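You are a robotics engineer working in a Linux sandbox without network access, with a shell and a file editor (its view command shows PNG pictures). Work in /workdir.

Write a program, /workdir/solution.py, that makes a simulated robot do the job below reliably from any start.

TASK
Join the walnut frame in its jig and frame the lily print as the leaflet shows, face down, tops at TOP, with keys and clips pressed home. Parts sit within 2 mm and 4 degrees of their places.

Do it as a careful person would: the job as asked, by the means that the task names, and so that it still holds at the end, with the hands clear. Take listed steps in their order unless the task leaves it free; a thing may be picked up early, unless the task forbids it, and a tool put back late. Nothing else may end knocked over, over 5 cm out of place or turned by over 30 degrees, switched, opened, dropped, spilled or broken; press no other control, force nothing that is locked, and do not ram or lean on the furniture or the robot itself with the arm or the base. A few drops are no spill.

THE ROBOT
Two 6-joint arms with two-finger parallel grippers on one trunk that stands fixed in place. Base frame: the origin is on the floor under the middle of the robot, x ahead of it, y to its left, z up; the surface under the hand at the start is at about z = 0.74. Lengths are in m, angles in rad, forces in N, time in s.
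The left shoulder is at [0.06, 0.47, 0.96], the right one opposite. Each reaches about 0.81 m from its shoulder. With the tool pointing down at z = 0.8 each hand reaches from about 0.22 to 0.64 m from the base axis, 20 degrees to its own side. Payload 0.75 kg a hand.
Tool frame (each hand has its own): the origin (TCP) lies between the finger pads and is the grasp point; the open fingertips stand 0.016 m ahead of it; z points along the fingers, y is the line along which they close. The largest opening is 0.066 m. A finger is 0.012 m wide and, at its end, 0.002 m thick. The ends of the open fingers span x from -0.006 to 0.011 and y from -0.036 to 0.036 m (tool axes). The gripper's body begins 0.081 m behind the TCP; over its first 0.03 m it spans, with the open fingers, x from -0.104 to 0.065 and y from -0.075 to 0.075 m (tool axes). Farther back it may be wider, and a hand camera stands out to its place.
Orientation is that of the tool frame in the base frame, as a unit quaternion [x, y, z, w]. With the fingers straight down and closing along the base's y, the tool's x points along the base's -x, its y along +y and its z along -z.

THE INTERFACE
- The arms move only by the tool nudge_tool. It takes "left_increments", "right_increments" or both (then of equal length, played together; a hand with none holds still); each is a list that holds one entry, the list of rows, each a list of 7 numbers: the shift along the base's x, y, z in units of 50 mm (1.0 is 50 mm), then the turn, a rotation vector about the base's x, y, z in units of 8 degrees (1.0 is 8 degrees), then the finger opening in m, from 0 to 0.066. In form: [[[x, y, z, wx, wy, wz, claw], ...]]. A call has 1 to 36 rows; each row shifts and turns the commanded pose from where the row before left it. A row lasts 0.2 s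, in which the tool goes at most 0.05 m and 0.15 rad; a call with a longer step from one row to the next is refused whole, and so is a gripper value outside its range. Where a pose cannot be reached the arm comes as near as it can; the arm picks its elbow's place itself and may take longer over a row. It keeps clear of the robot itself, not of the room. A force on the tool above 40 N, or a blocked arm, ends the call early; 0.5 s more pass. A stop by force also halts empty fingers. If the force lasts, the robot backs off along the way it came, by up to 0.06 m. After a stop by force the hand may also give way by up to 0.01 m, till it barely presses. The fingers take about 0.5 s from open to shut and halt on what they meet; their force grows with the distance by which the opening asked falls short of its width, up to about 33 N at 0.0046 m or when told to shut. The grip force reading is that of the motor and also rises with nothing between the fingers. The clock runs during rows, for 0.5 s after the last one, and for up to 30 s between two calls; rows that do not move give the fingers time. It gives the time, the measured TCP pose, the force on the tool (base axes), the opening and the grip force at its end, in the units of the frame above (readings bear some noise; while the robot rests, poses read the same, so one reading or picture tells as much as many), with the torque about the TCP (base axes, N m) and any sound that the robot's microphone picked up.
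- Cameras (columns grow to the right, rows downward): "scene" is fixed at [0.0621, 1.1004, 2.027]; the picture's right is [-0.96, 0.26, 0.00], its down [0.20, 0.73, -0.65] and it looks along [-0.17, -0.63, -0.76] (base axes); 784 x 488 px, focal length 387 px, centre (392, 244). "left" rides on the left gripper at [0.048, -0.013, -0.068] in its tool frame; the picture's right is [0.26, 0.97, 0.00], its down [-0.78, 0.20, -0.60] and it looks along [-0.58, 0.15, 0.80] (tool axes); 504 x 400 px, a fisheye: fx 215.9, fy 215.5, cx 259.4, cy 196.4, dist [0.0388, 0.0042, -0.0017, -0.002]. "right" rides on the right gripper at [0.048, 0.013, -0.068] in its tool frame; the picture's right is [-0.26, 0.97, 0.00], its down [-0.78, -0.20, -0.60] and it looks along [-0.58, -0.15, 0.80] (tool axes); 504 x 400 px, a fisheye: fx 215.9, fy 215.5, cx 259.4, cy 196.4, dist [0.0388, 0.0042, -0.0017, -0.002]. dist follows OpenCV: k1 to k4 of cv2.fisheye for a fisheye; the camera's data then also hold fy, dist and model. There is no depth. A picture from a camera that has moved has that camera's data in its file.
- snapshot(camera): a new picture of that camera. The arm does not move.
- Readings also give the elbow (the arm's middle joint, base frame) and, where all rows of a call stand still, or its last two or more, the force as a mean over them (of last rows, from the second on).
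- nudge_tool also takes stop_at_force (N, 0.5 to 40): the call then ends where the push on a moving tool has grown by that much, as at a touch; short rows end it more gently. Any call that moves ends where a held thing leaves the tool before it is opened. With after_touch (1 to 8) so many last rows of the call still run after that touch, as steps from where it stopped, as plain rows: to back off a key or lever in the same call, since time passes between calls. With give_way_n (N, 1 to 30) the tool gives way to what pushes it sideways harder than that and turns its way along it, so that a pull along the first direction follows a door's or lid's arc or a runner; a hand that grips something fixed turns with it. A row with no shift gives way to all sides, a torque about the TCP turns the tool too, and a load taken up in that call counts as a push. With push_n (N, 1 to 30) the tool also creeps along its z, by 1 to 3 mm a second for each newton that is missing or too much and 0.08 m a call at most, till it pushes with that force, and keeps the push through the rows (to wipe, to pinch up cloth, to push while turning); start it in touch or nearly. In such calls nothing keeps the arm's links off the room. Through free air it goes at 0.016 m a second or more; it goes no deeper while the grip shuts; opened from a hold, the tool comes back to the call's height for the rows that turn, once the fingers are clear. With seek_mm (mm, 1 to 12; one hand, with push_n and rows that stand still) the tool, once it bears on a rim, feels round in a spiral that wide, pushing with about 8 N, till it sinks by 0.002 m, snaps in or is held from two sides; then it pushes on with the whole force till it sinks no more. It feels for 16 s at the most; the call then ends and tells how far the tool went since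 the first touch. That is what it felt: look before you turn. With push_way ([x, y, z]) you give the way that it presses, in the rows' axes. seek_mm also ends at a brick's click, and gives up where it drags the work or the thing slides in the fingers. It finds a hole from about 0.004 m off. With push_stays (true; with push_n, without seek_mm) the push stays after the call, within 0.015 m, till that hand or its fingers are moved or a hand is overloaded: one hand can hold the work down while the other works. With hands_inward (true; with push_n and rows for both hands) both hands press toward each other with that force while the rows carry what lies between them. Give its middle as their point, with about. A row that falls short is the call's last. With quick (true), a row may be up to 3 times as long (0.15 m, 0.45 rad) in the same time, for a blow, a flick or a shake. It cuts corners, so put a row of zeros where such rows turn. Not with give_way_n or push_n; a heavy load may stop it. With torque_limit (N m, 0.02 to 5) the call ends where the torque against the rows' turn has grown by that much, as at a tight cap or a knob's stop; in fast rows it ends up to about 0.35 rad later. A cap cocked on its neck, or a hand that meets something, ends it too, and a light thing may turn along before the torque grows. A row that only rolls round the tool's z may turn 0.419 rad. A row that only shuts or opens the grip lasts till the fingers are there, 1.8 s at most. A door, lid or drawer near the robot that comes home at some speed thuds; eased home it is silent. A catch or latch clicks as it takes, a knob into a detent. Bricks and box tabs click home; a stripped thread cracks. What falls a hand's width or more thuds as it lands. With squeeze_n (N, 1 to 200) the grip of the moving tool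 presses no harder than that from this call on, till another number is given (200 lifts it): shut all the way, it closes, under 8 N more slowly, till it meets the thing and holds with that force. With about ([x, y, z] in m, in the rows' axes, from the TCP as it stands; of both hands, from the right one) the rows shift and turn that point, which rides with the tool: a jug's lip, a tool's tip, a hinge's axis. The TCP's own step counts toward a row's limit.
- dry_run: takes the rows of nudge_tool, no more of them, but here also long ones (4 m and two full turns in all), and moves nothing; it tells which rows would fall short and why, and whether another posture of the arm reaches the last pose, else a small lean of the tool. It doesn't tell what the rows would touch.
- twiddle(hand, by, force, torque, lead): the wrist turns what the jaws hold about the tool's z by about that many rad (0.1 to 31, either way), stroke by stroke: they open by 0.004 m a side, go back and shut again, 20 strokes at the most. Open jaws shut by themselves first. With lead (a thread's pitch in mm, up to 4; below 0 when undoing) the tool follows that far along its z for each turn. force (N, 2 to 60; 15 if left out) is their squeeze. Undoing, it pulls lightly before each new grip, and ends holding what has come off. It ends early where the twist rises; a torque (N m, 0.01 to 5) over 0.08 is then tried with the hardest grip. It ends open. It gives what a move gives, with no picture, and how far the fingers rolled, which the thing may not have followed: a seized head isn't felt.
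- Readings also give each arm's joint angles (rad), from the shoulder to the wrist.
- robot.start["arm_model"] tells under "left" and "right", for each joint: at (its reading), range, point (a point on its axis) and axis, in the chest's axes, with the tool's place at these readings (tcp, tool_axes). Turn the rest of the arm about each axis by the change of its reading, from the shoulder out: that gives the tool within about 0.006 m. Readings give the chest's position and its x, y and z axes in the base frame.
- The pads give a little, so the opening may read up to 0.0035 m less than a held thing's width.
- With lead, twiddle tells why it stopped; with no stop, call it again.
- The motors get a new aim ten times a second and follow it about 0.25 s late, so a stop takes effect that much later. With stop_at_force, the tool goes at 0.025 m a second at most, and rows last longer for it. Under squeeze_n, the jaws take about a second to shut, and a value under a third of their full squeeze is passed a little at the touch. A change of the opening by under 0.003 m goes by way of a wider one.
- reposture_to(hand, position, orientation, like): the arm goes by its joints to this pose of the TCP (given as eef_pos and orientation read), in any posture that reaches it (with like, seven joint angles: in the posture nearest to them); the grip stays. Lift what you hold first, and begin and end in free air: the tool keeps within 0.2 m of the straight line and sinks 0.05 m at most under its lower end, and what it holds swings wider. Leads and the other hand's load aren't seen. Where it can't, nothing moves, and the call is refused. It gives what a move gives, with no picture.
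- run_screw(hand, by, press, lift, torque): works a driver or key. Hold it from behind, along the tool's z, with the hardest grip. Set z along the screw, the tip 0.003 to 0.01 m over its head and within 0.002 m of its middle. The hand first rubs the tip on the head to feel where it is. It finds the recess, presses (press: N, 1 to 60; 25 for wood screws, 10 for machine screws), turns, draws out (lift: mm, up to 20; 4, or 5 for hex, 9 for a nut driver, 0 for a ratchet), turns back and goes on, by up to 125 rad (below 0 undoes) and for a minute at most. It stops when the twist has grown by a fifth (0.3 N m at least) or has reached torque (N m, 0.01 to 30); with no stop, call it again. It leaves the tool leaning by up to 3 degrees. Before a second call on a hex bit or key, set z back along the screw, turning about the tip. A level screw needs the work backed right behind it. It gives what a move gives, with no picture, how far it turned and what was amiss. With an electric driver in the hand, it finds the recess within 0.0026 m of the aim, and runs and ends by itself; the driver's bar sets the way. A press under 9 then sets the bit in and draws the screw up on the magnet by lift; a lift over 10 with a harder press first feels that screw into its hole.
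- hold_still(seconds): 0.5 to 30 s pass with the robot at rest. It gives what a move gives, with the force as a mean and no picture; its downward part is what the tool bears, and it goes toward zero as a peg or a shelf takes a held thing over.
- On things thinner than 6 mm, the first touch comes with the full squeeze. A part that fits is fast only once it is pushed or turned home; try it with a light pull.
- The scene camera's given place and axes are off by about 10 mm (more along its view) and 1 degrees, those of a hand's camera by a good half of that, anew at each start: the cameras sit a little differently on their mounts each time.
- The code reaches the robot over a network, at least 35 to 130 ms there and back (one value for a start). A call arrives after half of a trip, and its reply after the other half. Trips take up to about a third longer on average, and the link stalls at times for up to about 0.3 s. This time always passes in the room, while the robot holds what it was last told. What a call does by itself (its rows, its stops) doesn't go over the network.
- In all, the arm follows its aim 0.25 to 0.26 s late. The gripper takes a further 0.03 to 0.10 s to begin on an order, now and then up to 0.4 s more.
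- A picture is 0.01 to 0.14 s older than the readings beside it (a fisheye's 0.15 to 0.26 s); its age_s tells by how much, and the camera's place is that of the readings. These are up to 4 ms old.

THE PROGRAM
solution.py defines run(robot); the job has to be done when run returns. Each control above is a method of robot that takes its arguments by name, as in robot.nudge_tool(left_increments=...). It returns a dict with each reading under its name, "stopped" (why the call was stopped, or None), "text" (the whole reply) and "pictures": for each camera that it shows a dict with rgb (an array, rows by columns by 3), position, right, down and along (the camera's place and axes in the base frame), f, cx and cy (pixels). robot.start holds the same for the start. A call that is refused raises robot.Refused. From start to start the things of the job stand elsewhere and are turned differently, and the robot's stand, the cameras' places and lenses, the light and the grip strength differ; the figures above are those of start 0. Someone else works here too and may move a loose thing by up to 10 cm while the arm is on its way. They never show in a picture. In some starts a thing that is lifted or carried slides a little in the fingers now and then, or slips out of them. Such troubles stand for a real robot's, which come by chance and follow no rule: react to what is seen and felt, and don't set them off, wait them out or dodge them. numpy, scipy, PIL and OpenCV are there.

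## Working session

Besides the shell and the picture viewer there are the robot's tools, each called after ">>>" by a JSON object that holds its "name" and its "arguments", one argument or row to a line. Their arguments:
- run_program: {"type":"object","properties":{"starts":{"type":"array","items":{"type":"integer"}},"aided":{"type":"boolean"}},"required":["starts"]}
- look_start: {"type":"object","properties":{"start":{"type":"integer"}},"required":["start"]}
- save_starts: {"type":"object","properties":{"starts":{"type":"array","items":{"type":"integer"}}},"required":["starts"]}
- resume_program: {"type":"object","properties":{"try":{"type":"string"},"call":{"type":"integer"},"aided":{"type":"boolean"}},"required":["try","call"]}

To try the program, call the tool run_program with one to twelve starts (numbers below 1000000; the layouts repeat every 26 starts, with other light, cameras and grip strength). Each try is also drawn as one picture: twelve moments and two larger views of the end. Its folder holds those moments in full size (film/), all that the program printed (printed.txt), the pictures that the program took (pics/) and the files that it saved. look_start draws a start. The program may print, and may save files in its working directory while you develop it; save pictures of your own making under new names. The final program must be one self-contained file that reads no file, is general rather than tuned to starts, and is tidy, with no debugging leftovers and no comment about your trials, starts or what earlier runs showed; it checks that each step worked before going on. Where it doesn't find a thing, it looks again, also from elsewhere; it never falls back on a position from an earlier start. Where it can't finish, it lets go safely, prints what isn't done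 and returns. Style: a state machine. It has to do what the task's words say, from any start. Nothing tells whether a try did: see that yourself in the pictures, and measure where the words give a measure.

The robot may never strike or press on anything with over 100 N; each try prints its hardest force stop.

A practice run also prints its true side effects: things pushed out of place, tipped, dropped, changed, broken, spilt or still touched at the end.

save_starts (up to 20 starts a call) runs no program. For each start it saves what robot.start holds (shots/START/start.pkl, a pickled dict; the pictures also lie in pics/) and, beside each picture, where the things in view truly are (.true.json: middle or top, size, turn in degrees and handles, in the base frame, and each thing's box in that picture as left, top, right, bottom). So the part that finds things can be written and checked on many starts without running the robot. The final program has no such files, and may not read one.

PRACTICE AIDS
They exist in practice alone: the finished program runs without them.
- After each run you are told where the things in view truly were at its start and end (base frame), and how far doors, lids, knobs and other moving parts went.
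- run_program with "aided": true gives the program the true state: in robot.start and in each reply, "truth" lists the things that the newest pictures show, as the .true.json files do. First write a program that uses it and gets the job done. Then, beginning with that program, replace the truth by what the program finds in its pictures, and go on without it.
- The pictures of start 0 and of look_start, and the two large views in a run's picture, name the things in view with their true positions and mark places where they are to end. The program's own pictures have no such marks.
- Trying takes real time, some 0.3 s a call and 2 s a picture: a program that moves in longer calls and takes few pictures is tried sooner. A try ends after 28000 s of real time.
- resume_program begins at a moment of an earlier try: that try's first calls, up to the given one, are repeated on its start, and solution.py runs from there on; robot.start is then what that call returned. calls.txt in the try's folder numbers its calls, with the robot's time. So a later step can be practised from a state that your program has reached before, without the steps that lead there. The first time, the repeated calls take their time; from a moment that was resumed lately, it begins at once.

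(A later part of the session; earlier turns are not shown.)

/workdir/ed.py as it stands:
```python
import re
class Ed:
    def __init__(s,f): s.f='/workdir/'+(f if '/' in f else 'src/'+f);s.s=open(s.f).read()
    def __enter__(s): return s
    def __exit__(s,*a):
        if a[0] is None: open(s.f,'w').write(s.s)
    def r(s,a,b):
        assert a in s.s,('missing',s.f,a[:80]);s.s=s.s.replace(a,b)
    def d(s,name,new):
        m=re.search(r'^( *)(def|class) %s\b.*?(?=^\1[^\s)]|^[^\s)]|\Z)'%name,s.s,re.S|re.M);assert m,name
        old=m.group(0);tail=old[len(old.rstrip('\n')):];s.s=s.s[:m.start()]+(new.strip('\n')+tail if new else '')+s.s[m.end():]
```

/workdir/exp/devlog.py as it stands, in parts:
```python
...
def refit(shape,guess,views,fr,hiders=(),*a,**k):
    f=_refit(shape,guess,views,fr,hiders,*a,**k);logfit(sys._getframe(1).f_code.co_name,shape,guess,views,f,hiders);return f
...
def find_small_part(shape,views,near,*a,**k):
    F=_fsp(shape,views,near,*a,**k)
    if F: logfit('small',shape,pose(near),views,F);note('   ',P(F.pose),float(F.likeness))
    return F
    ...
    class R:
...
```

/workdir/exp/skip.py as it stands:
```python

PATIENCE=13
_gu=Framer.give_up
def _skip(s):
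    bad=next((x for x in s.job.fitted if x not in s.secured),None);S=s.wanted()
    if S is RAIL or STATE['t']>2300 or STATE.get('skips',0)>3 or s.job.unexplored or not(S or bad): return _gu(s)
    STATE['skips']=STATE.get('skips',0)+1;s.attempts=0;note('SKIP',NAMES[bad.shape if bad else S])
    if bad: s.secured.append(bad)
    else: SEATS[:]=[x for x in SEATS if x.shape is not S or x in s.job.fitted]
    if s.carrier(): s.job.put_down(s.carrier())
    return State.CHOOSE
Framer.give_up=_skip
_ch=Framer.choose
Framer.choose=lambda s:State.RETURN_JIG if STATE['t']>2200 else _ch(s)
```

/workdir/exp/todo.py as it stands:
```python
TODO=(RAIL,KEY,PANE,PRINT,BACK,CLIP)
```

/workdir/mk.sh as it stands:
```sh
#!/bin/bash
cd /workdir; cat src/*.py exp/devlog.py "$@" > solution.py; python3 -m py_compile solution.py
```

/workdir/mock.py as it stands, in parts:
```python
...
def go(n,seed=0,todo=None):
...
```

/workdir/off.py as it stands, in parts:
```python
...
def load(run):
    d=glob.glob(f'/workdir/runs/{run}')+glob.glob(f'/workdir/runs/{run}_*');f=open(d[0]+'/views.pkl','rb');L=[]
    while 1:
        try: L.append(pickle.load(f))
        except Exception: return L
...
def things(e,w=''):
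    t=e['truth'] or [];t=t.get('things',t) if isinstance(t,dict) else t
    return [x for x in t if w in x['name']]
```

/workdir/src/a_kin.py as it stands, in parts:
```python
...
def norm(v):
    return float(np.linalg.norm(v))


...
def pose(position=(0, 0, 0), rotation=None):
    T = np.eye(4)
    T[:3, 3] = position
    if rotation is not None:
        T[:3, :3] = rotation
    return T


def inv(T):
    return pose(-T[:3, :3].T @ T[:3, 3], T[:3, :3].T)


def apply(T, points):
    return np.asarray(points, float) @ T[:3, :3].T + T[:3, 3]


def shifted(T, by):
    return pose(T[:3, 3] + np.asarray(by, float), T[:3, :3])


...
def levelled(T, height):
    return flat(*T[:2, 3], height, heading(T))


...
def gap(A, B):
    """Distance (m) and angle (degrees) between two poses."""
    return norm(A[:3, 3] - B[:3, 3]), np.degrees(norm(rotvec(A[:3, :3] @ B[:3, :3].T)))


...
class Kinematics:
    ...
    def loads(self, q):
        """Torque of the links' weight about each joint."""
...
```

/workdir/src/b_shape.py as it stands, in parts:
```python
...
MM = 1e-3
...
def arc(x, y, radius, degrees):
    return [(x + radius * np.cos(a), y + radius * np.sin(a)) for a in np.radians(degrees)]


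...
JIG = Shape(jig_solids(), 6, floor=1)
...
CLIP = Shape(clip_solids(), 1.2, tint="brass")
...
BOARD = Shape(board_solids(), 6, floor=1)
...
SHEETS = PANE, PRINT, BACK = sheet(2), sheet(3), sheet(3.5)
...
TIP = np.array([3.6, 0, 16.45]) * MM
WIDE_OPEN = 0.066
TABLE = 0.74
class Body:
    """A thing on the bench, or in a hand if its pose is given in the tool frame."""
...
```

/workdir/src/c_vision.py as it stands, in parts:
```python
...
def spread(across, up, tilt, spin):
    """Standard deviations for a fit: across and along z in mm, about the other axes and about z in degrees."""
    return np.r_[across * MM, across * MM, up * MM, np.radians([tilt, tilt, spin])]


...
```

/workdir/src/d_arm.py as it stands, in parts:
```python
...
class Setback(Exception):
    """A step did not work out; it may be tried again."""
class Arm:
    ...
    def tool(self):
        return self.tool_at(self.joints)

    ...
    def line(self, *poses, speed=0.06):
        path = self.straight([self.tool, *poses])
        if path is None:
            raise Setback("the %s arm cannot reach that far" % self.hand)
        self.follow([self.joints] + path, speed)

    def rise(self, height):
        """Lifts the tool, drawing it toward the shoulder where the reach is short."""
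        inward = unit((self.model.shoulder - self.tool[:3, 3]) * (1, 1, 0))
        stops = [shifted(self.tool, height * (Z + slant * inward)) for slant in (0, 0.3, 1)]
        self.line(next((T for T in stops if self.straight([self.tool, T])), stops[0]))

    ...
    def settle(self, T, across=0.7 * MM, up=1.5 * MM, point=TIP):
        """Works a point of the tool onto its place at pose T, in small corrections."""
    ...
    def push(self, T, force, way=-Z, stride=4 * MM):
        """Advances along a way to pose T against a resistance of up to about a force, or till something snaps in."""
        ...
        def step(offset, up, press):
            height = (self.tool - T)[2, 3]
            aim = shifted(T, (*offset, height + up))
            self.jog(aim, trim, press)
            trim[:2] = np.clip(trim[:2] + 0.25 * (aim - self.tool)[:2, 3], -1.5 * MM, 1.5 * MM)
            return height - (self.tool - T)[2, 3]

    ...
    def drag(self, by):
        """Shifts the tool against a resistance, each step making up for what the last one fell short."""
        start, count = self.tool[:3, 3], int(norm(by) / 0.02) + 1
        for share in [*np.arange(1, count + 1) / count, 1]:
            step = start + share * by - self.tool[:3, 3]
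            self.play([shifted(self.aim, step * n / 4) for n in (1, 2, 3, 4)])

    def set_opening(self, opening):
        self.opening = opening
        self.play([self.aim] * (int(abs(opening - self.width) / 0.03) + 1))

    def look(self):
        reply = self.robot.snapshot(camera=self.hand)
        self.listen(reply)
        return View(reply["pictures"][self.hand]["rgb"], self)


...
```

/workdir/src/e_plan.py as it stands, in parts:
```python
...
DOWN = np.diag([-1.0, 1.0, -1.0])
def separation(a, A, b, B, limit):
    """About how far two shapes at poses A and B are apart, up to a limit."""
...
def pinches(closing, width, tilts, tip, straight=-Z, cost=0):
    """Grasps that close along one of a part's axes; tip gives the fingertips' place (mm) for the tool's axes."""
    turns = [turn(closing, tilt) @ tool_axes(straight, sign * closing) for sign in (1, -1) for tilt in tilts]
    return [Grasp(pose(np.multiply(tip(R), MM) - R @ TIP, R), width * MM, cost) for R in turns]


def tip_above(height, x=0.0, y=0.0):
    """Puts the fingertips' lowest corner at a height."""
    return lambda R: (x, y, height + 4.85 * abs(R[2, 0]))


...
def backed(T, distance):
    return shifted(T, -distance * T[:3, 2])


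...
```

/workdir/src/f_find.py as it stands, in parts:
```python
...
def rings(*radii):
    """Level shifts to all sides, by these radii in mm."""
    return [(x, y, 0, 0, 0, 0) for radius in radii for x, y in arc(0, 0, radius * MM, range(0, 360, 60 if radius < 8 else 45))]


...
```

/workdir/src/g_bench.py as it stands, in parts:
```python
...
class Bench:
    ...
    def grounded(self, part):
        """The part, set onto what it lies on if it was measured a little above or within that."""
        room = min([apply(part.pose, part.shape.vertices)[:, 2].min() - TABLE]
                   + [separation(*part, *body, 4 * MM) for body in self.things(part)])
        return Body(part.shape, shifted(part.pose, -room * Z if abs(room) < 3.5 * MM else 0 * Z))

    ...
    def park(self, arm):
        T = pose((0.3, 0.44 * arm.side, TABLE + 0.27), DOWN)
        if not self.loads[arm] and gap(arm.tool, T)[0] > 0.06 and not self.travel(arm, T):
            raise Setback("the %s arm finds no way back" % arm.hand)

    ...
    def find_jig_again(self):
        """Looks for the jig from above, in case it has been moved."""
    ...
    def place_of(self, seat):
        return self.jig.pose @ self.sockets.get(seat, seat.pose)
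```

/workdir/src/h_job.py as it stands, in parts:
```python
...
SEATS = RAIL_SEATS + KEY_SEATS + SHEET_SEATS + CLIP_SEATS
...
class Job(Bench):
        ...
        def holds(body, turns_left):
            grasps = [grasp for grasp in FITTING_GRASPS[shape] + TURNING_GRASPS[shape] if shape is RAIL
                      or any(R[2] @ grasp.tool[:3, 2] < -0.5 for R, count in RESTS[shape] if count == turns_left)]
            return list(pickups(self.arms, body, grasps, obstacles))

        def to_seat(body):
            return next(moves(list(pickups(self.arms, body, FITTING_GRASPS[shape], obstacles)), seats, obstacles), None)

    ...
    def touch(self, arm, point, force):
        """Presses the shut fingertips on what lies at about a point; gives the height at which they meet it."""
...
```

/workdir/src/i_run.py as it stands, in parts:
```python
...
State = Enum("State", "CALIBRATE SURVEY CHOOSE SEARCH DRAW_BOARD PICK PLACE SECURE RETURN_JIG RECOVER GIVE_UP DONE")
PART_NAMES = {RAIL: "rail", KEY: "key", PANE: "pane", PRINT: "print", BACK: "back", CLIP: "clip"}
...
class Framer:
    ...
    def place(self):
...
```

```bash
cd /workdir; cat > p6.py <<'EOF'
from ed import *
with Ed('g_bench.py') as e:
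    e.r('''        middle, calibration, views = self.jig.pose[:3, 3] if self.jig else np.array([0.5, 0, TABLE]), None, []
''','''        middle = self.jig.pose[:3, 3] if self.jig else np.array([0.5, 0, TABLE])
        calibration, glimpses, views = None, [], []
''')
    e.r('''            if fit.score > 0.55:
                break
        else:
''','''            if fit.score > (0.42 if any(gap(fit.pose, T)[0] < 0.025 for T in glimpses) else 0.55):
                break
            glimpses.append(fit.pose)
        else:
''')
    e.r('''            return self.track_board(self.views(arm, self.boards[BOARD].middle, [(0.3, 20, 0, 60)]))
''','''            return self.track_sheets(self.views(arm, self.boards[BOARD].middle, [(0.3, 20, 0, 60)]))
''')
    e.r('''            fit = found = find_small_part(part.shape, views, part.middle)
''','''            fit = found = find_small_part(part.shape, views, part.middle)
            if fit and separation(*part, *self.boards[BOARD], 0.02) < 0.02:
                self.track_board(views, spread(5, 1, 0.1, 1.5), 0.42, [Body(part.shape, fit.pose)], rings(4))
''')
    e.d('track_board','''
    def track_board(self, views, freedom, least, hiders, nudges):
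        """Measures the sheet board's pose and tells whether that worked; the sheets in its slots go with it."""
        board, sheets = self.boards[BOARD], [body for body in self.loose if body.shape in SHEETS]
        fit = refit(BOARD, levelled(board.pose, TABLE), views, freedom,
                    hiders + [body for body in sheets if body.shape is not PANE], nudges=nudges)
        if fit.score > least:
            for body in sheets + [board]:
                body.pose = fit.pose @ inv(board.pose) @ body.pose
        return fit.score > least

    def track_sheets(self, views):
        if not self.track_board(views, spread(10, 1, 0.1, 3), 0.3, [], rings(5, 10)):
            self.loose = [body for body in self.loose if body.shape not in SHEETS]
            raise Setback("the sheet board is not where it was")
''')
with Ed('e_plan.py') as e:
    e.r('''           + pinches(X, 13.1, range(-42, 43, 6), tip_above(3.8, 0.8), cost=0.8)),
''','''           + pinches(X, 13.1, range(-42, 43, 6), tip_above(3.8, 0.8), cost=0.8)
           + pinches(X, 13.1, (-58, -54, -50, 50, 54, 58), lambda R: (0.8, -R[1, 2], 7), cost=1.8)),
''')
    e.r('''    CLIP: (pinches(X, 13.1, (-58, -54, -50, 50, 54, 58), lambda R: (0.8, -R[1, 2], 7))
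           + pinches(X, 30.7,''','''    CLIP: (pinches(X, 30.7,''')
with Ed('h_job.py') as e:
    e.r('self.track_board([arm.look()])','self.track_sheets([arm.look()])')
    e.r('''        for turns_left in sorted({0, max(turns - 1, 0), turns}):
            options, tried = [direct] if direct else [], []
''','''        options = [direct] if direct else []
        for turns_left in range(turns + 1):
            tried = []
''')
    e.r('''                    onward = holds(rested, turns_left - 1) if turns_left else [to_seat(rested)]
                    options += [move._replace(cost=0.5 * move.cost + step.cost + 2) for step in onward if step]
            if options:
                return min(options, key=lambda move: move.cost)
        return None
''','''                    # A clip that is stood up by its ends is apt to topple.
                    risk = 4 * (shape is CLIP and not turns_left and abs(move.grasp.tool[0, 1]) > 0.9)
                    options.append(move._replace(cost=0.5 * move.cost + 2 + risk + onward_cost(rested, turns_left)))
            if any(move.cost < 9 for move in options):
                break
        return min((move for move in options if move.cost < np.inf), key=lambda move: move.cost, default=None)
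''')
    e.r('''        lying = part if shape in SHEETS else self.grounded(part)
''','''        def onward_cost(body, turns_left):
            move = to_seat(body)
            if move or not turns_left:
                return move.cost if move else np.inf
            return 10 * turns_left + min((move.cost for move in holds(body, turns_left - 1)), default=np.inf)

        lying = part if shape in SHEETS else self.grounded(part)
''')
    e.r('arc(0, 0, 0.02, range(0, 360, 30))','arc(0, 0, 0.03, range(0, 360, 30))')
    e.r('''        arm.settle(T, 0.7 * MM + grasp.width / 30, 1.2 * MM)
        arm.set_opening(0)
''','''        if (T - arm.tool)[:3, 3] @ T[:3, 2] > 4.5 * MM:
            arm.line(backed(arm.tool, 0.03))
            raise Setback("the fingers have met something on their way to a part")
        arm.settle(T, 0.7 * MM + grasp.width / 30, 1.2 * MM)
        arm.set_opening(0)
''')
    e.r('''        pull = np.minimum((max(0.42, self.edge + 0.112), -0.045, np.inf) - self.jig.pose[:3, 3], 0)
''','''        nearest = max(0.42, self.edge + 0.12, self.home[0, 3] - 0.1)    # so far the jig stays clear of the bench's edge
        pull = np.minimum((nearest, -0.045, np.inf) - self.jig.pose[:3, 3], 0)
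''')
    e.d('press_home','''
    def press_home(self, arm, seat):
        """Presses on a key or clip in its hole till it snaps in; tells whether it has, or else lies as low as it should."""
        snaps = arm.snaps
        for aside in (0, 4 * MM, -4 * MM):
            proud = self.touch(arm, apply(self.place_of(seat), (aside, 0, seat.shape.high[2])), 16)
            self.snapped[seat] = arm.snaps > snaps
            if self.snapped[seat] or abs(proud) > 4 * MM:
                break
        arm.rise(0.03)
        return -4 * MM < proud < (4 if self.snapped[seat] else 1) * MM
''')
EOF
PYTHONPATH=. python3 p6.py; cat > t76.py <<'EOF'
# how short does the tool stay after line(T) in grip?
import glob,re,numpy as np
E=[]
for d in sorted(glob.glob('runs/03[13]_*')):
    L=[l for l in open(d+'/res.txt') if ' line grip ' in l]
    for l in L:
        e=np.array(re.findall(r'\[([^\]]*)\]',l)[1].split(),float);E.append((np.linalg.norm(e),d,l.split()[0],e))
E.sort(key=lambda x:-x[0]);print(len(E));[print(x) for x in E[:25]]
EOF
python3 t76.py; grep -n "" runs/033_start22/log.txt | grep -n -i "touch\|snap" | head -20
```

```text
561
(np.float64(14.76651617681029), 'runs/033_start25', '754', array([ 3. ,  3.2, 14.1]))
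(np.float64(14.656397920362288), 'runs/033_start25', '737', array([ 2.4,  3.2, 14.1]))
(np.float64(12.233560397529413), 'runs/033_start25', '856', array([ 2.9,  3. , 11.5]))
(np.float64(6.565059024867941), 'runs/033_start9', '663', array([-0.2,  0.9,  6.5]))
(np.float64(5.529014378711635), 'runs/033_start7', '727', array([-0.8, -1.7, -5.2]))
(np.float64(4.875448697299562), 'runs/033_start9', '523', array([ 1.5, -0.6,  4.6]))
(np.float64(4.522167621838006), 'runs/033_start7', '592', array([-0.3,  1. , -4.4]))
(np.float64(4.2343830719480255), 'runs/033_start10', '664', array([-0.7, -1.2,  4. ]))
(np.float64(3.9899874686520005), 'runs/033_start17', '592', array([-0.2,  1.2, -3.8]))
(np.float64(3.963584236521283), 'runs/033_start17', '383', array([1.3, 2.1, 3.1]))
(np.float64(3.905124837953327), 'runs/033_start9', '665', array([-0.6, -2. , -3.3]))
(np.float64(3.786819245752298), 'runs/033_start7', '537', array([-0.1,  0.8,  3.7]))
(np.float64(3.6124783736376886), 'runs/033_start7', '907', array([ 0.2, -2.5, -2.6]))
(np.float64(3.6041642581880198), 'runs/033_start14', '256', array([0.7, 0.5, 3.5]))
(np.float64(3.4146742157927745), 'runs/033_start5', '356', array([1.7, 0.6, 2.9]))
(np.float64(3.3376638536557275), 'runs/033_start19', '480', array([-0.3, -1.2, -3.1]))
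(np.float64(3.269556544854363), 'runs/033_start7', '594', array([-2.1,  1.2, -2.2]))
(np.float64(3.2310988842807027), 'runs/033_start5', '599', array([-0.2,  0.4,  3.2]))
(np.float64(3.2078029864690882), 'runs/033_start19', '539', array([-0.2, -0.1,  3.2]))
(np.float64(3.2015621187164243), 'runs/033_start17', '591', array([-1.1, -0.2,  3. ]))
(np.float64(3.1400636936215163), 'runs/033_start14', '359', array([-0. ,  1.9,  2.5]))
(np.float64(3.1400636936215163), 'runs/033_start7', '334', array([0.8, 0.9, 2.9]))
(np.float64(3.0757112998459397), 'runs/033_start7', '399', array([0.9, 1.7, 2.4]))
(np.float64(3.03315017762062), 'runs/033_start10', '275', array([-1.4,  2. , -1.8]))
(np.float64(3.0149626863362675), 'runs/033_start10', '662', array([ 0.5, -2. ,  2.2]))
66:66: 454 c262 v69 TEXT None heard: snap
67:67: 454 c262 v69   touch 0.86
85:85: 583 c335 v80 TEXT None heard: snap
86:86: 583 c335 v80   touch 1.02
104:104: 701 c395 v91 TEXT None heard: snap
105:105: 701 c395 v91   touch 0.33
124:124: 823 c469 v102   touch 0.21
133:133: 893 c506 v108   touch 1.25
134:134: 900 c511 v108   touch 0.27
143:143: 968 c547 v114   touch 0.72
144:144: 976 c552 v114   touch 0.11
155:155:1071 c601 v121   touch 0.87
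156:156:1078 c606 v121   touch -0.24
176:176:1201 c685 v128 TEXT None heard: snap
204:204:1362 c770 v146 TEXT None heard: snap
208:208:1391 c787 v149   touch 0.59
231:231:1512 c848 v162 TEXT None heard: snap
254:254:1642 c913 v175 TEXT None heard: snap
```

```bash
cd /workdir; cat > p7.py <<'EOF'
from ed import *
with Ed('h_job.py') as e:
    e.r('T[:3, 2] > 4.5 * MM','T[:3, 2] > 6 * MM')
    e.d('push_jig_back','''
    def push_jig_back(self):
        """Pushes the jig toward where it stood, with the open fingers on its near edge."""
        arm, jig = self.right, self.jig.pose
        arm.opening, R = WIDE_OPEN, jig[:3, :3] @ DOWN
        touching = pose(apply(jig, (JIG.low[0] - 0.008, 0, 6 * MM)) - R @ TIP, R)
        goal = shifted(touching, X * (self.home - jig)[0, 3])
        self.go(arm, shifted(touching, 0.06 * Z - 0.014 * X))
        arm.line(shifted(touching, -0.014 * X))
        arm.push(goal, 20, X, stride=8 * MM)
        if (goal - arm.tool)[0, 3] > 0.03:    # where the jig catches on the bench's edge, the fingers raise it a little
            arm.drag(6 * MM * Z + 8 * MM * X)
            arm.push(shifted(goal, 4 * MM * Z), 20, X, stride=8 * MM)
        self.jig.pose = shifted(jig, X * max((arm.tool - touching)[0, 3], 0))
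        arm.line(shifted(arm.tool, -0.008 * X), shifted(arm.tool, 0.07 * Z - 0.008 * X))
''')
with Ed('i_run.py') as e:
    e.r('''            job.push_jig_back()
        for arm in job.arms:
''','''            job.push_jig_back()
        else:
            raise Setback("the jig does not go back to its place")
        for arm in job.arms:
''')
    e.r('''            if job.home[0, 3] - job.jig.pose[0, 3] < 0.012:''','''            if job.home[0, 3] - job.jig.pose[0, 3] < leeway:''')
    e.r('''        for _ in range(3):
            job.right.opening''','''        for leeway in (0.012, 0.015, 0.025):
            job.right.opening''')
EOF
PYTHONPATH=. python3 p7.py; export OMP_NUM_THREADS=1; (TMO=200 python3 mock.py 7 10 19 1 16 > m1.txt 2>&1 &) ; TMO=200 python3 mock.py 14 24 23 18 2 > m2.txt 2>&1; sleep 20; cat m1.txt m2.txt
```

```text
7 done 15 1133s cpu 38 r2r3r3r0k1k.k1k.k1k.k4p2p3b4c1c3c.c1c.c2 
10 done 15 1203s cpu 45 r0r4r3r1k1k.k.k.k1k.k1k.k3p2p2b3c1c2c.c7c.c2 
19 done 15 1155s cpu 30 r0r1r1r0k1k.k.k4k.k0k.k2p3p4b5c4c4c.c0c.c8 
1 d(place)] ~~~~~~~^^^^^^^^^^^^^^^^^^^^^^^^^^^^^ File "/workdir/src/f_find.py", line 23, in patches mask = (view.tint(tint) * view.clear > 0.5).astype(np.uint8) ^^^^^^^^^ AttributeError: 'V' object has no attribute 'tint'
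1 done 14 1072s cpu 34 r1r.r3r2r0k1k.k1k.k1k.k4p2p3b4c1c2c.c1 {'noplan CLIP(441.9 372.5 755.6 y-35.7 t125.0)': 2, 'there is no way to take hold of a part fetch/pick/run': 2}
16 done 15 1184s cpu 41 r1r8r.r4r0k0k.k0k.k3k.k5p2p3b4c1c2c.c1c.c4 
14 done 15 1268s cpu 47 r1r.r3r3r4r0k.k.k.k0k1k.k2k.k4p2p3b4c1c2c.c1c.c.c3 
24 done 15 1260s cpu 62 r2r.r2r2r.r6r0k0k.k1k.k9k.k10p2p2b3c.c7c1c.c2c.c6 
23 done 15 1198s cpu 43 r1r5r4r0k0k.k1k.k2k.k4p2p3b4c.c7c1c.c1c.c3 
18 done 15 1170s cpu 44 r0r3r3r0k1k.k1k.k.k.k1k4k4p2p2b4c1c2c.c0c.c.c2 
2 done 15 1264s cpu 47 r1r5r7r1k.k.k.k0k0k.k2k.k.k.k4p2p3b5c1c2c.c2c.c3 
```

```bash
cd /workdir; ./mk.sh exp/e12.py exp/skip.py exp/todo.py; grep CHECKPOINT runs/033_start19/log.txt | tail -2
```

```text
1259 c699 v145 CHECKPOINT 14 699
1442 c792 v163 CHECKPOINT 15 792
```

>>> {"name": "resume_program", "arguments": {
  "try": "033_start19",
  "call": 792,
  "aided": true
}}

```text
start 19: the program ran to its end; ended at 2020 s after 447 calls; force stops 2, the hardest at 40 N; side effects: join jig was pushed out of place; join jig is still touched; picture: runs/034_start19/film.png
truly, at the start (base frame, m): mitred rail middle [0.548, -0.323, 0.763], turned -4.0 degrees; mitred rail middle [0.532, -0.585, 0.752], turned 174.0 degrees; mitred rail middle [0.54, -0.443, 0.763], turned -4.0 degrees; mitred rail middle [0.536, -0.503, 0.763], turned -4.0 degrees; acrylic pane middle [0.547, 0.199, 0.831], turned -90.0 degrees; lily pond print middle [0.61, 0.199, 0.831], turned -90.0 degrees; hardboard back middle [0.676, 0.199, 0.831], turned -90.0 degrees; dovetail key middle [0.377, 0.346, 0.748], turned 49.0 degrees; retaining clip middle [0.478, 0.274, 0.761], turned -90.0 degrees; dovetail key middle [0.367, 0.241, 0.746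], turned -76.0 degrees; retaining clip middle [0.507, 0.208, 0.761], turned 88.0 degrees; dovetail key middle [0.397, 0.192, 0.759], turned 155.0 degrees; retaining clip middle [0.478, 0.174, 0.761], turned -90.0 degrees; dovetail key middle [0.444, 0.107, 0.759], turned -30.0 degrees; retaining clip middle [0.516, 0.096, 0.756], turned 139.0 degrees; sheet board middle [0.545, 0.199, 0.756], turned -90.0 degrees
truly, at the end (base frame, m): mitred rail middle [0.435, -0.202, 0.768], turned 0.0 degrees; mitred rail middle [0.345, -0.112, 0.767], turned -90.0 degrees; mitred rail middle [0.526, -0.112, 0.769], turned 90.0 degrees; mitred rail middle [0.435, -0.021, 0.768], turned 180.0 degrees; acrylic pane middle [0.434, -0.111, 0.772], turned -90.0 degrees; lily pond print middle [0.434, -0.111, 0.775], turned -90.0 degrees; hardboard back middle [0.434, -0.112, 0.779], turned -90.0 degrees; dovetail key middle [0.344, -0.203, 0.771], turned -90.0 degrees; retaining clip middle [0.433, -0.026, 0.783], turned 165.0 degrees; dovetail key middle [0.527, -0.203, 0.773], turned 0.0 degrees; retaining clip middle [0.35, -0.111, 0.782], turned -89.0 degrees; dovetail key middle [0.527, -0.021, 0.773], turned -90.0 degrees; retaining clip middle [0.435, -0.197, 0.782], turned 0.0 degrees; dovetail key middle [0.344, -0.02, 0.771], turned 0.0 degrees; retaining clip middle [0.521, -0.112, 0.783], turned 90.0 degrees; squaring jig middle [0.436, -0.112, 0.754], turned -90.0 degrees
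Gave up: the right arm was stopped on its way. Not done: putting the jig back.
```

```bash
cd /workdir; cat runs/034_start19/log.txt | cut -c1-200 | head -40; grep push runs/034_start19/res.txt | head -40
```

```text
1442 c792 v-1 RESUMED 1441.5 1441.5
1444 c794 v0   f0 track_jig FRAME 0.6 424 [0.2 -0.0 -0.1|-0.0 0.0 -0.2]
1462 c808 v0 TEXT stopped in row 4 (right hand): the arm was blocked (hand on something outside); the commanded pose is now the measured one stopped in row 4 (right hand): the arm was blocked (hand on
1462 c808 v0 SETBACK the right arm was stopped on its way ['play', '_pl', 'drag']
1469 c813 v1   f1 track_jig FRAME 0.52 503 [9.8 1.8 -0.1|-0.0 0.0 0.5]
1496 c834 v2   f2 track_jig FRAME 0.61 450 [-1.0 2.2 -0.2|-0.0 0.0 -0.2]
1513 c847 v2 TEXT stopped in row 4 (right hand): the arm was blocked (hand on something outside); the commanded pose is now the measured one stopped in row 4 (right hand): the arm was blocked (hand on
1513 c847 v2 SETBACK the right arm was stopped on its way ['play', '_pl', 'drag']
1519 c852 v3   f3 track_jig FRAME 0.67 484 [-0.1 -0.0 -0.1|-0.0 -0.0 0.1]
1546 c873 v4   f4 track_jig FRAME 0.65 448 [-1.7 0.3 -0.2|-0.0 0.0 -0.2]
1562 c886 v4 TEXT stopped in row 4 (right hand): the arm was blocked (hand on something outside); the commanded pose is now the measured one stopped in row 4 (right hand): the arm was blocked (hand on
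1562 c886 v4 SETBACK the right arm was stopped on its way ['play', '_pl', 'drag']
1568 c891 v5   f5 track_jig FRAME 0.59 476 [0.1 -0.8 -0.2|-0.0 0.0 0.1]
1598 c913 v6   f6 track_jig FRAME 0.65 470 [-0.6 0.3 -0.2|-0.0 0.0 0.1]
1627 c935 v7   f7 track_jig FRAME 0.66 469 [-1.7 0.3 -0.2|-0.0 0.0 0.0]
1644 c948 v7 TEXT stopped in row 4 (right hand): the force on the tool passed its limit at 40 N (the readings are from after the stop); the commanded pose is now the measured one stopped in row 4 (rig
1644 c948 v7 SETBACK the right arm was stopped on its way ['play', '_pl', 'drag']
1650 c953 v8   f8 track_jig FRAME 0.58 424 [0.2 -0.1 -0.1|-0.0 0.0 0.0]
1667 c966 v8 TEXT stopped in row 4 (right hand): the arm was blocked (hand on something outside); the commanded pose is now the measured one stopped in row 4 (right hand): the arm was blocked (hand on
1667 c966 v8 SETBACK the right arm was stopped on its way ['play', '_pl', 'drag']
1673 c971 v9   f9 track_jig FRAME 0.7 471 [-0.7 -0.1 -0.1|-0.0 -0.0 0.1]
1690 c984 v9 TEXT stopped in row 4 (right hand): the arm was blocked (hand on something outside); the commanded pose is now the measured one stopped in row 4 (right hand): the arm was blocked (hand on
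1690 c984 v9 SETBACK the right arm was stopped on its way ['play', '_pl', 'drag']
1696 c989 v10   f10 track_jig FRAME 0.58 461 [0.1 0.5 -0.0|-0.0 0.0 -0.2]
1714 c1002 v10 TEXT stopped in row 4 (right hand): the arm was blocked (hand on something outside); the commanded pose is now the measured one stopped in row 4 (right hand): the arm was blocked (hand 
1714 c1002 v10 SETBACK the right arm was stopped on its way ['play', '_pl', 'drag']
1719 c1007 v11   f11 track_jig FRAME 0.67 434 [-0.4 -0.4 -0.2|-0.0 0.0 0.5]
1736 c1020 v11 TEXT stopped in row 4 (right hand): the force on the tool passed its limit at 40 N (the readings are from after the stop); the commanded pose is now the measured one stopped in row 4 (r
1736 c1020 v11 SETBACK the right arm was stopped on its way ['play', '_pl', 'drag']
1742 c1025 v12   f12 track_jig FRAME 0.62 486 [0.4 1.3 -0.2|-0.0 0.0 -0.3]
1759 c1038 v12 TEXT stopped in row 4 (right hand): the arm was blocked (hand on something outside); the commanded pose is now the measured one stopped in row 4 (right hand): the arm was blocked (hand 
1759 c1038 v12 SETBACK the right arm was stopped on its way ['play', '_pl', 'drag']
1765 c1043 v13   f13 track_jig FRAME 0.54 451 [0.7 0.0 -0.1|-0.0 0.0 0.1]
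1792 c1064 v14   f14 track_jig FRAME 0.56 434 [-1.3 -0.6 -0.2|-0.0 0.0 -0.1]
1820 c1086 v15   f15 track_jig FRAME 0.59 444 [-1.5 0.3 -0.2|-0.0 0.0 -0.2]
1845 c1105 v15 SETBACK the jig does not go back to its place ['return_jig', 'run', 'run']
1849 c1109 v16   f16 track_jig FRAME 0.68 451 [-2.1 0.4 -0.1|-0.0 0.0 0.0]
1851 c1111 v17   f17 track_jig FRAME 0.68 461 [0.0 -0.2 -0.1|-0.0 -0.0 -0.0]
1868 c1124 v17 TEXT stopped in row 4 (right hand): the arm was blocked (hand on something outside); the commanded pose is now the measured one stopped in row 4 (right hand): the arm was blocked (hand 
1868 c1124 v17 SETBACK the right arm was stopped on its way ['play', '_pl', 'drag']
797 r line push_jig_back [ 0.  2.  0.  3. -1. -6.] [-0.5 -0.1 -1. ]
push 798 [-131.6 -1.1 -1.2|-0.2 0.2 0.2] 0.0 [-4.8 -7.5  1.8]
push 799 [-128.5 0.1 -2.0|-0.4 0.5 0.3] 0.1 [-7.6 -8.7  4.2]
push 800 [-128.2 -0.0 -1.9|-0.4 0.6 -0.0] 2.4 [-8.8 -5.2 -4.7]
push 801 [-126.3 0.6 -1.3|-0.2 0.5 0.7] 6.1 [-11.2  -4.7  -1. ]
push 802 [-121.8 0.9 0.3|-0.1 0.3 -0.3] 9.0 [-15.8  -8.3   5.7]
push 803 [-116.6 1.3 0.7|-0.2 0.3 -0.0] 10.6 [-19.4 -10.8   7.7]
push 804 [-116.5 1.2 0.6|-0.2 0.7 0.0] 12.0 [-23.7  -9.9  12.4]
push 805 [-116.2 1.0 0.6|-0.2 0.7 0.0] 15.6 [-24.3  -9.2  10.4]
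push 806 [-115.5 0.8 0.5|-0.2 0.8 0.3] 19.3 [-26.9  -9.2  13.2]
816 r line push_jig_back [-2. -1.  4.  1. -2. -2.] [-0.  -1.3 -0.3]
push 817 [-120.9 -0.5 -0.6|-0.1 0.0 0.1] 0.0 [-5.  -7.5  2.5]
push 818 [-116.6 0.2 -1.1|-0.4 0.4 0.1] 0.0 [ -9.  -10.9   5.8]
push 819 [-116.3 0.2 -1.1|-0.5 0.6 0.1] 1.8 [-14.3 -13.1   9.4]
push 820 [-116.3 0.0 -1.1|-0.5 0.7 0.2] 5.4 [-16.8 -12.5   7.8]
push 821 [-116.1 0.0 -1.1|-0.6 0.8 0.1] 9.2 [-16.1  -5.8  10.4]
push 822 [-116.1 -0.1 -1.1|-0.7 0.8 0.1] 12.8 [-23.9 -12.8   0.1]
push 823 [-115.9 -0.4 -0.9|-0.6 0.9 0.2] 16.6 [-21.3  -2.4   1.1]
push 826 [-114.2 1.3 0.8|-0.4 0.7 -0.1] 0.0 [ 2.5  9.4 -5.8]
push 827 [-114.1 1.2 0.6|-0.4 0.7 -0.1] 3.9 [-11.5  -5.2  11.2]
push 828 [-114.0 1.1 0.6|-0.4 0.7 -0.0] 7.6 [-15.8  -6.   11.9]
push 829 [-113.8 1.0 0.5|-0.3 0.8 -0.0] 11.4 [-20.8  -9.3  12.1]
push 830 [-113.7 0.8 0.4|-0.3 0.9 -0.1] 15.0 [-22.7  -7.1  10.5]
push 831 [-113.6 1.1 0.3|-0.3 0.9 -0.1] 18.8 [-24.5  -4.4  11.7]
832 r line push_jig_back [ 2. -0. -2. -6.  2.  8.] [0.4 0.1 0.5]
837 r line push_jig_back [ 1.  1.  4.  1. -1.  0.] [-1.2 -1.  -1.3]
push 838 [-122.8 0.2 -1.3|-0.0 -0.1 0.0] 0.0 [-5.5 -8.3  2.4]
push 839 [-117.5 -0.1 -1.5|-0.2 0.2 0.5] 0.4 [-6.9 -8.7  4.2]
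push 840 [-117.1 0.4 -1.6|-0.4 0.5 0.9] 1.7 [-11.6 -10.8   6.6]
push 841 [-117.0 0.2 -1.6|-0.7 0.7 1.0] 5.2 [-16.3 -12.3   4.1]
push 842 [-116.8 0.1 -1.5|-0.7 0.7 0.9] 8.9 [-9.6  2.9 -7.6]
push 843 [-116.6 0.0 -1.5|-0.5 0.9 0.9] 12.5 [-13.9   1.2  -6.4]
push 844 [-116.6 -0.1 -1.6|-0.5 0.9 0.9] 16.2 [-18.4  -0.5  -5.8]
push 845 [-116.5 -0.2 -1.6|-0.5 0.9 0.8] 19.9 [-22.1  -0.6  -7.3]
855 r line push_jig_back [-0.  2.  3.  1.  3. -6.] [-1.  -1.6 -1.3]
push 856 [-121.7 -0.9 -0.6|-0.1 -0.1 0.0] 0.0 [-5.4 -8.4  3.6]
push 857 [-117.5 -0.3 -2.1|-0.4 0.3 0.1] 0.0 [-7.6 -8.6  4.9]
push 858 [-117.6 0.2 -2.8|-0.6 0.8 0.1] 1.8 [-9.8 -8.6  6.4]
push 859 [-117.4 0.3 -2.5|-0.7 0.8 0.1] 5.5 [-12.6  -4.4  -8.6]
push 860 [-117.2 0.4 -2.4|-0.5 1.0 0.1] 9.2 [-11.2   1.8  -8.8]
```

```bash
cd /workdir; cat > t77.py <<'EOF'
from off import *
for r in ('033_start19','034_start19'):
    L=load(r);last=None
    for i,e in enumerate(L):
        c=[x for x in things(e,'clip') if abs(x['centre'][1]+.026)<.012 and x['centre'][2]<.79 and x['centre'][2]>.775]
        if c:
            s=(c[0]['yaw'],round(c[0]['centre'][2],3))
            if s!=last: print(r,i,e['t'],e['tag'],c[0]['centre'],c[0]['yaw'],c[0]['tilt'])
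            last=s
EOF
python3 t77.py; cat t71.py; python3 t71.py 2>&1 | tail -30 | cut -c1-260
```

```text
033_start19 122 1076.1 view [0.426, -0.03, 0.783] 179.0 1
033_start19 165 1463.4 view [0.436, -0.031, 0.784] -180.0 1
034_start19 0 1444.3 view [0.426, -0.03, 0.783] 179.0 1
034_start19 6 1597.5 view [0.435, -0.028, 0.783] 178.0 1
034_start19 7 1626.8 view [0.434, -0.028, 0.783] 177.0 1
034_start19 8 1650.0 view [0.434, -0.027, 0.783] 176.0 1
034_start19 10 1696.0 view [0.434, -0.027, 0.783] 174.0 1
034_start19 11 1719.4 view [0.434, -0.027, 0.783] 173.0 1
034_start19 13 1765.3 view [0.434, -0.027, 0.783] 172.0 1
034_start19 14 1792.2 view [0.433, -0.027, 0.783] 171.0 1
034_start19 15 1820.3 view [0.433, -0.027, 0.783] 169.0 1
034_start19 16 1848.9 view [0.433, -0.027, 0.783] 168.0 1
034_start19 19 1902.2 view [0.433, -0.027, 0.783] 167.0 1
034_start19 21 1953.3 view [0.433, -0.027, 0.783] 166.0 1
034_start19 22 1979.6 view [0.433, -0.026, 0.783] 165.0 1
from off import *
for s in (5,7,8,14,17,19,22,4,9,25):
    L=load('033_start%d'%s);last=None;out=[]
    c=pickle.load(open('runs/033_start%d/ck_0.pkl'%s,'rb'))
    for i,e in enumerate(L):
        t=e['truth'] or [];t=t.get('things',t) if isinstance(t,dict) else t
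        for x in t:
            if 'jig' in x['name']:
                v=np.r_[np.array(x['centre'])*1e3,x['yaw']]
                if last is None or np.abs(v-last).max()>1.5 or abs(v[2]-last[2])>.4: out.append('%d:%.0f,%.0f,%.1f,%.0f'%(e['t'],*v));last=v
    print(s,'home',(c['home'][:2,3]*1e3).round(),'edge',round(c['edge']*1e3),'d',round((c['home'][0,3]-c['edge'])*1e3),' '.join(out))
5 home [555. -63.] edge 333 d 222 4:550,-66,755.0,-90 181:451,-68,755.0,-92 1693:550,-75,755.0,-93
7 home [549. -64.] edge 327 d 222 4:550,-66,755.0,-90 188:441,-66,755.0,-92 211:443,-66,755.0,-92 459:444,-64,755.0,-92 1988:565,-72,755.0,-92
8 home [548. -72.] edge 326 d 222 4:550,-66,755.0,-90 204:434,-68,755.0,-92 251:436,-67,755.0,-93 300:436,-69,755.0,-92 1689:552,-74,755.0,-92
14 home [551. -64.] edge 329 d 222 4:550,-66,755.0,-90 186:450,-67,755.0,-93 1737:552,-73,755.0,-93
17 home [555. -63.] edge 333 d 222 4:550,-66,755.0,-90 175:437,-66,755.0,-91 321:436,-69,755.0,-91 406:437,-67,755.0,-91 1693:439,-67,755.0,-92 1722:549,-72,755.0,-93
19 home [ 548. -117.] edge 302 d 246 4:550,-116,755.0,-90 172:425,-116,754.0,-91 236:425,-118,754.0,-90 321:425,-116,754.0,-90 1463:436,-116,754.0,-90
22 home [546. -20.] edge 324 d 222 4:550,-16,755.0,-90 173:442,-40,755.0,-91 1691:552,-41,755.0,-91
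4 home [504.  -6.] edge 282 d 222 4:500,-16,755.0,-90 194:416,-49,755.0,-90 1583:500,-53,755.0,-91
9 home [496. -70.] edge 274 d 222 4:500,-66,755.0,-90 180:423,-66,755.0,-92 366:425,-65,755.0,-92 1391:499,-67,755.0,-93
25 home [497. -19.] edge 275 d 222 4:500,-16,755.0,-90 172:415,-11,755.0,-92 197:418,-10,755.0,-92 1814:499,-12,755.0,-93
```

```bash
cd /workdir; cat > p8.py <<'EOF'
from ed import *
with Ed('h_job.py') as e:
    e.d('push_jig_back','''
    def push_jig_back(self):
        """Pushes the jig toward where it stood, with the open fingers on its near edge."""
        arm, jig = self.right, self.jig.pose
        R = jig[:3, :3] @ DOWN
        touching = pose(apply(jig, (JIG.low[0] - 0.008, 0, 6 * MM)) - R @ TIP, R)
        self.go(arm, shifted(touching, 0.06 * Z - 0.014 * X))
        arm.line(shifted(touching, -0.014 * X))
        arm.push(shifted(touching, X * (self.home - jig)[0, 3]), 20, X, stride=8 * MM)
        self.jig.pose = shifted(jig, X * max((arm.tool - touching)[0, 3], 0))
        arm.line(shifted(arm.tool, -0.008 * X), shifted(arm.tool, 0.07 * Z - 0.008 * X))
''')
with Ed('i_run.py') as e:
    e.d('return_jig','''
    def return_jig(self):
        job = self.job
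        job.right.opening = WIDE_OPEN
        job.find_jig_again()
        if job.home[0, 3] - job.jig.pose[0, 3] > 0.012 + 0.005 * self.pushes:
            if self.pushes < 3:
                self.pushes += 1
                job.push_jig_back()
                return State.RETURN_JIG
            print("Not done: the jig does not go back to its place.")
        return State.FINISH

    def finish(self):
        for arm in self.job.arms:
            self.job.park(arm)
        return State.DONE
''')
EOF
PYTHONPATH=. python3 p8.py; sed -n 1,32p src/i_run.py >/dev/null
```

```text
(no output)
```

```bash
cd /workdir; cat > p9.py <<'EOF'
from ed import *
with Ed('a_kin.py') as e: e.r('import cached_property','import cached_property, partial')
with Ed('i_run.py') as e:
    e.r('RETURN_JIG RECOVER','RETURN_JIG FINISH RECOVER')
    e.r('self.searches = self.placings = 0','self.searches = self.placings = self.pushes = 0')
    e.d('give_up','''
    def give_up(self):
        job = self.job
        steps = [partial(job.put_down, arm) for arm in job.arms if job.loads[arm]]
        steps += [self.return_jig] if job.fitted else []
        for step in steps + [partial(job.park, arm) for arm in job.arms]:
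            try:
                step()
            except self.troubles as trouble:
                print("While clearing up: %s." % trouble)
        missing = Counter(PART_NAMES[seat.shape] for seat in SEATS if seat not in self.secured)
        undone = ", ".join("%s x %d" % item for item in missing.items()) or "clearing up"
        print("Gave up: %s. Not done: %s." % (self.reason, undone))
        return State.DONE
''')
EOF
PYTHONPATH=. python3 p9.py; export OMP_NUM_THREADS=1; TMO=200 python3 mock.py 5; ./mk.sh exp/e12.py exp/skip.py exp/todo.py
```

```text
5 done 15 1176s cpu 45 r1r.r2r2r5r1k1k.k1k.k2k.k4p2p3b4c2c.c7c2c.c3 
```

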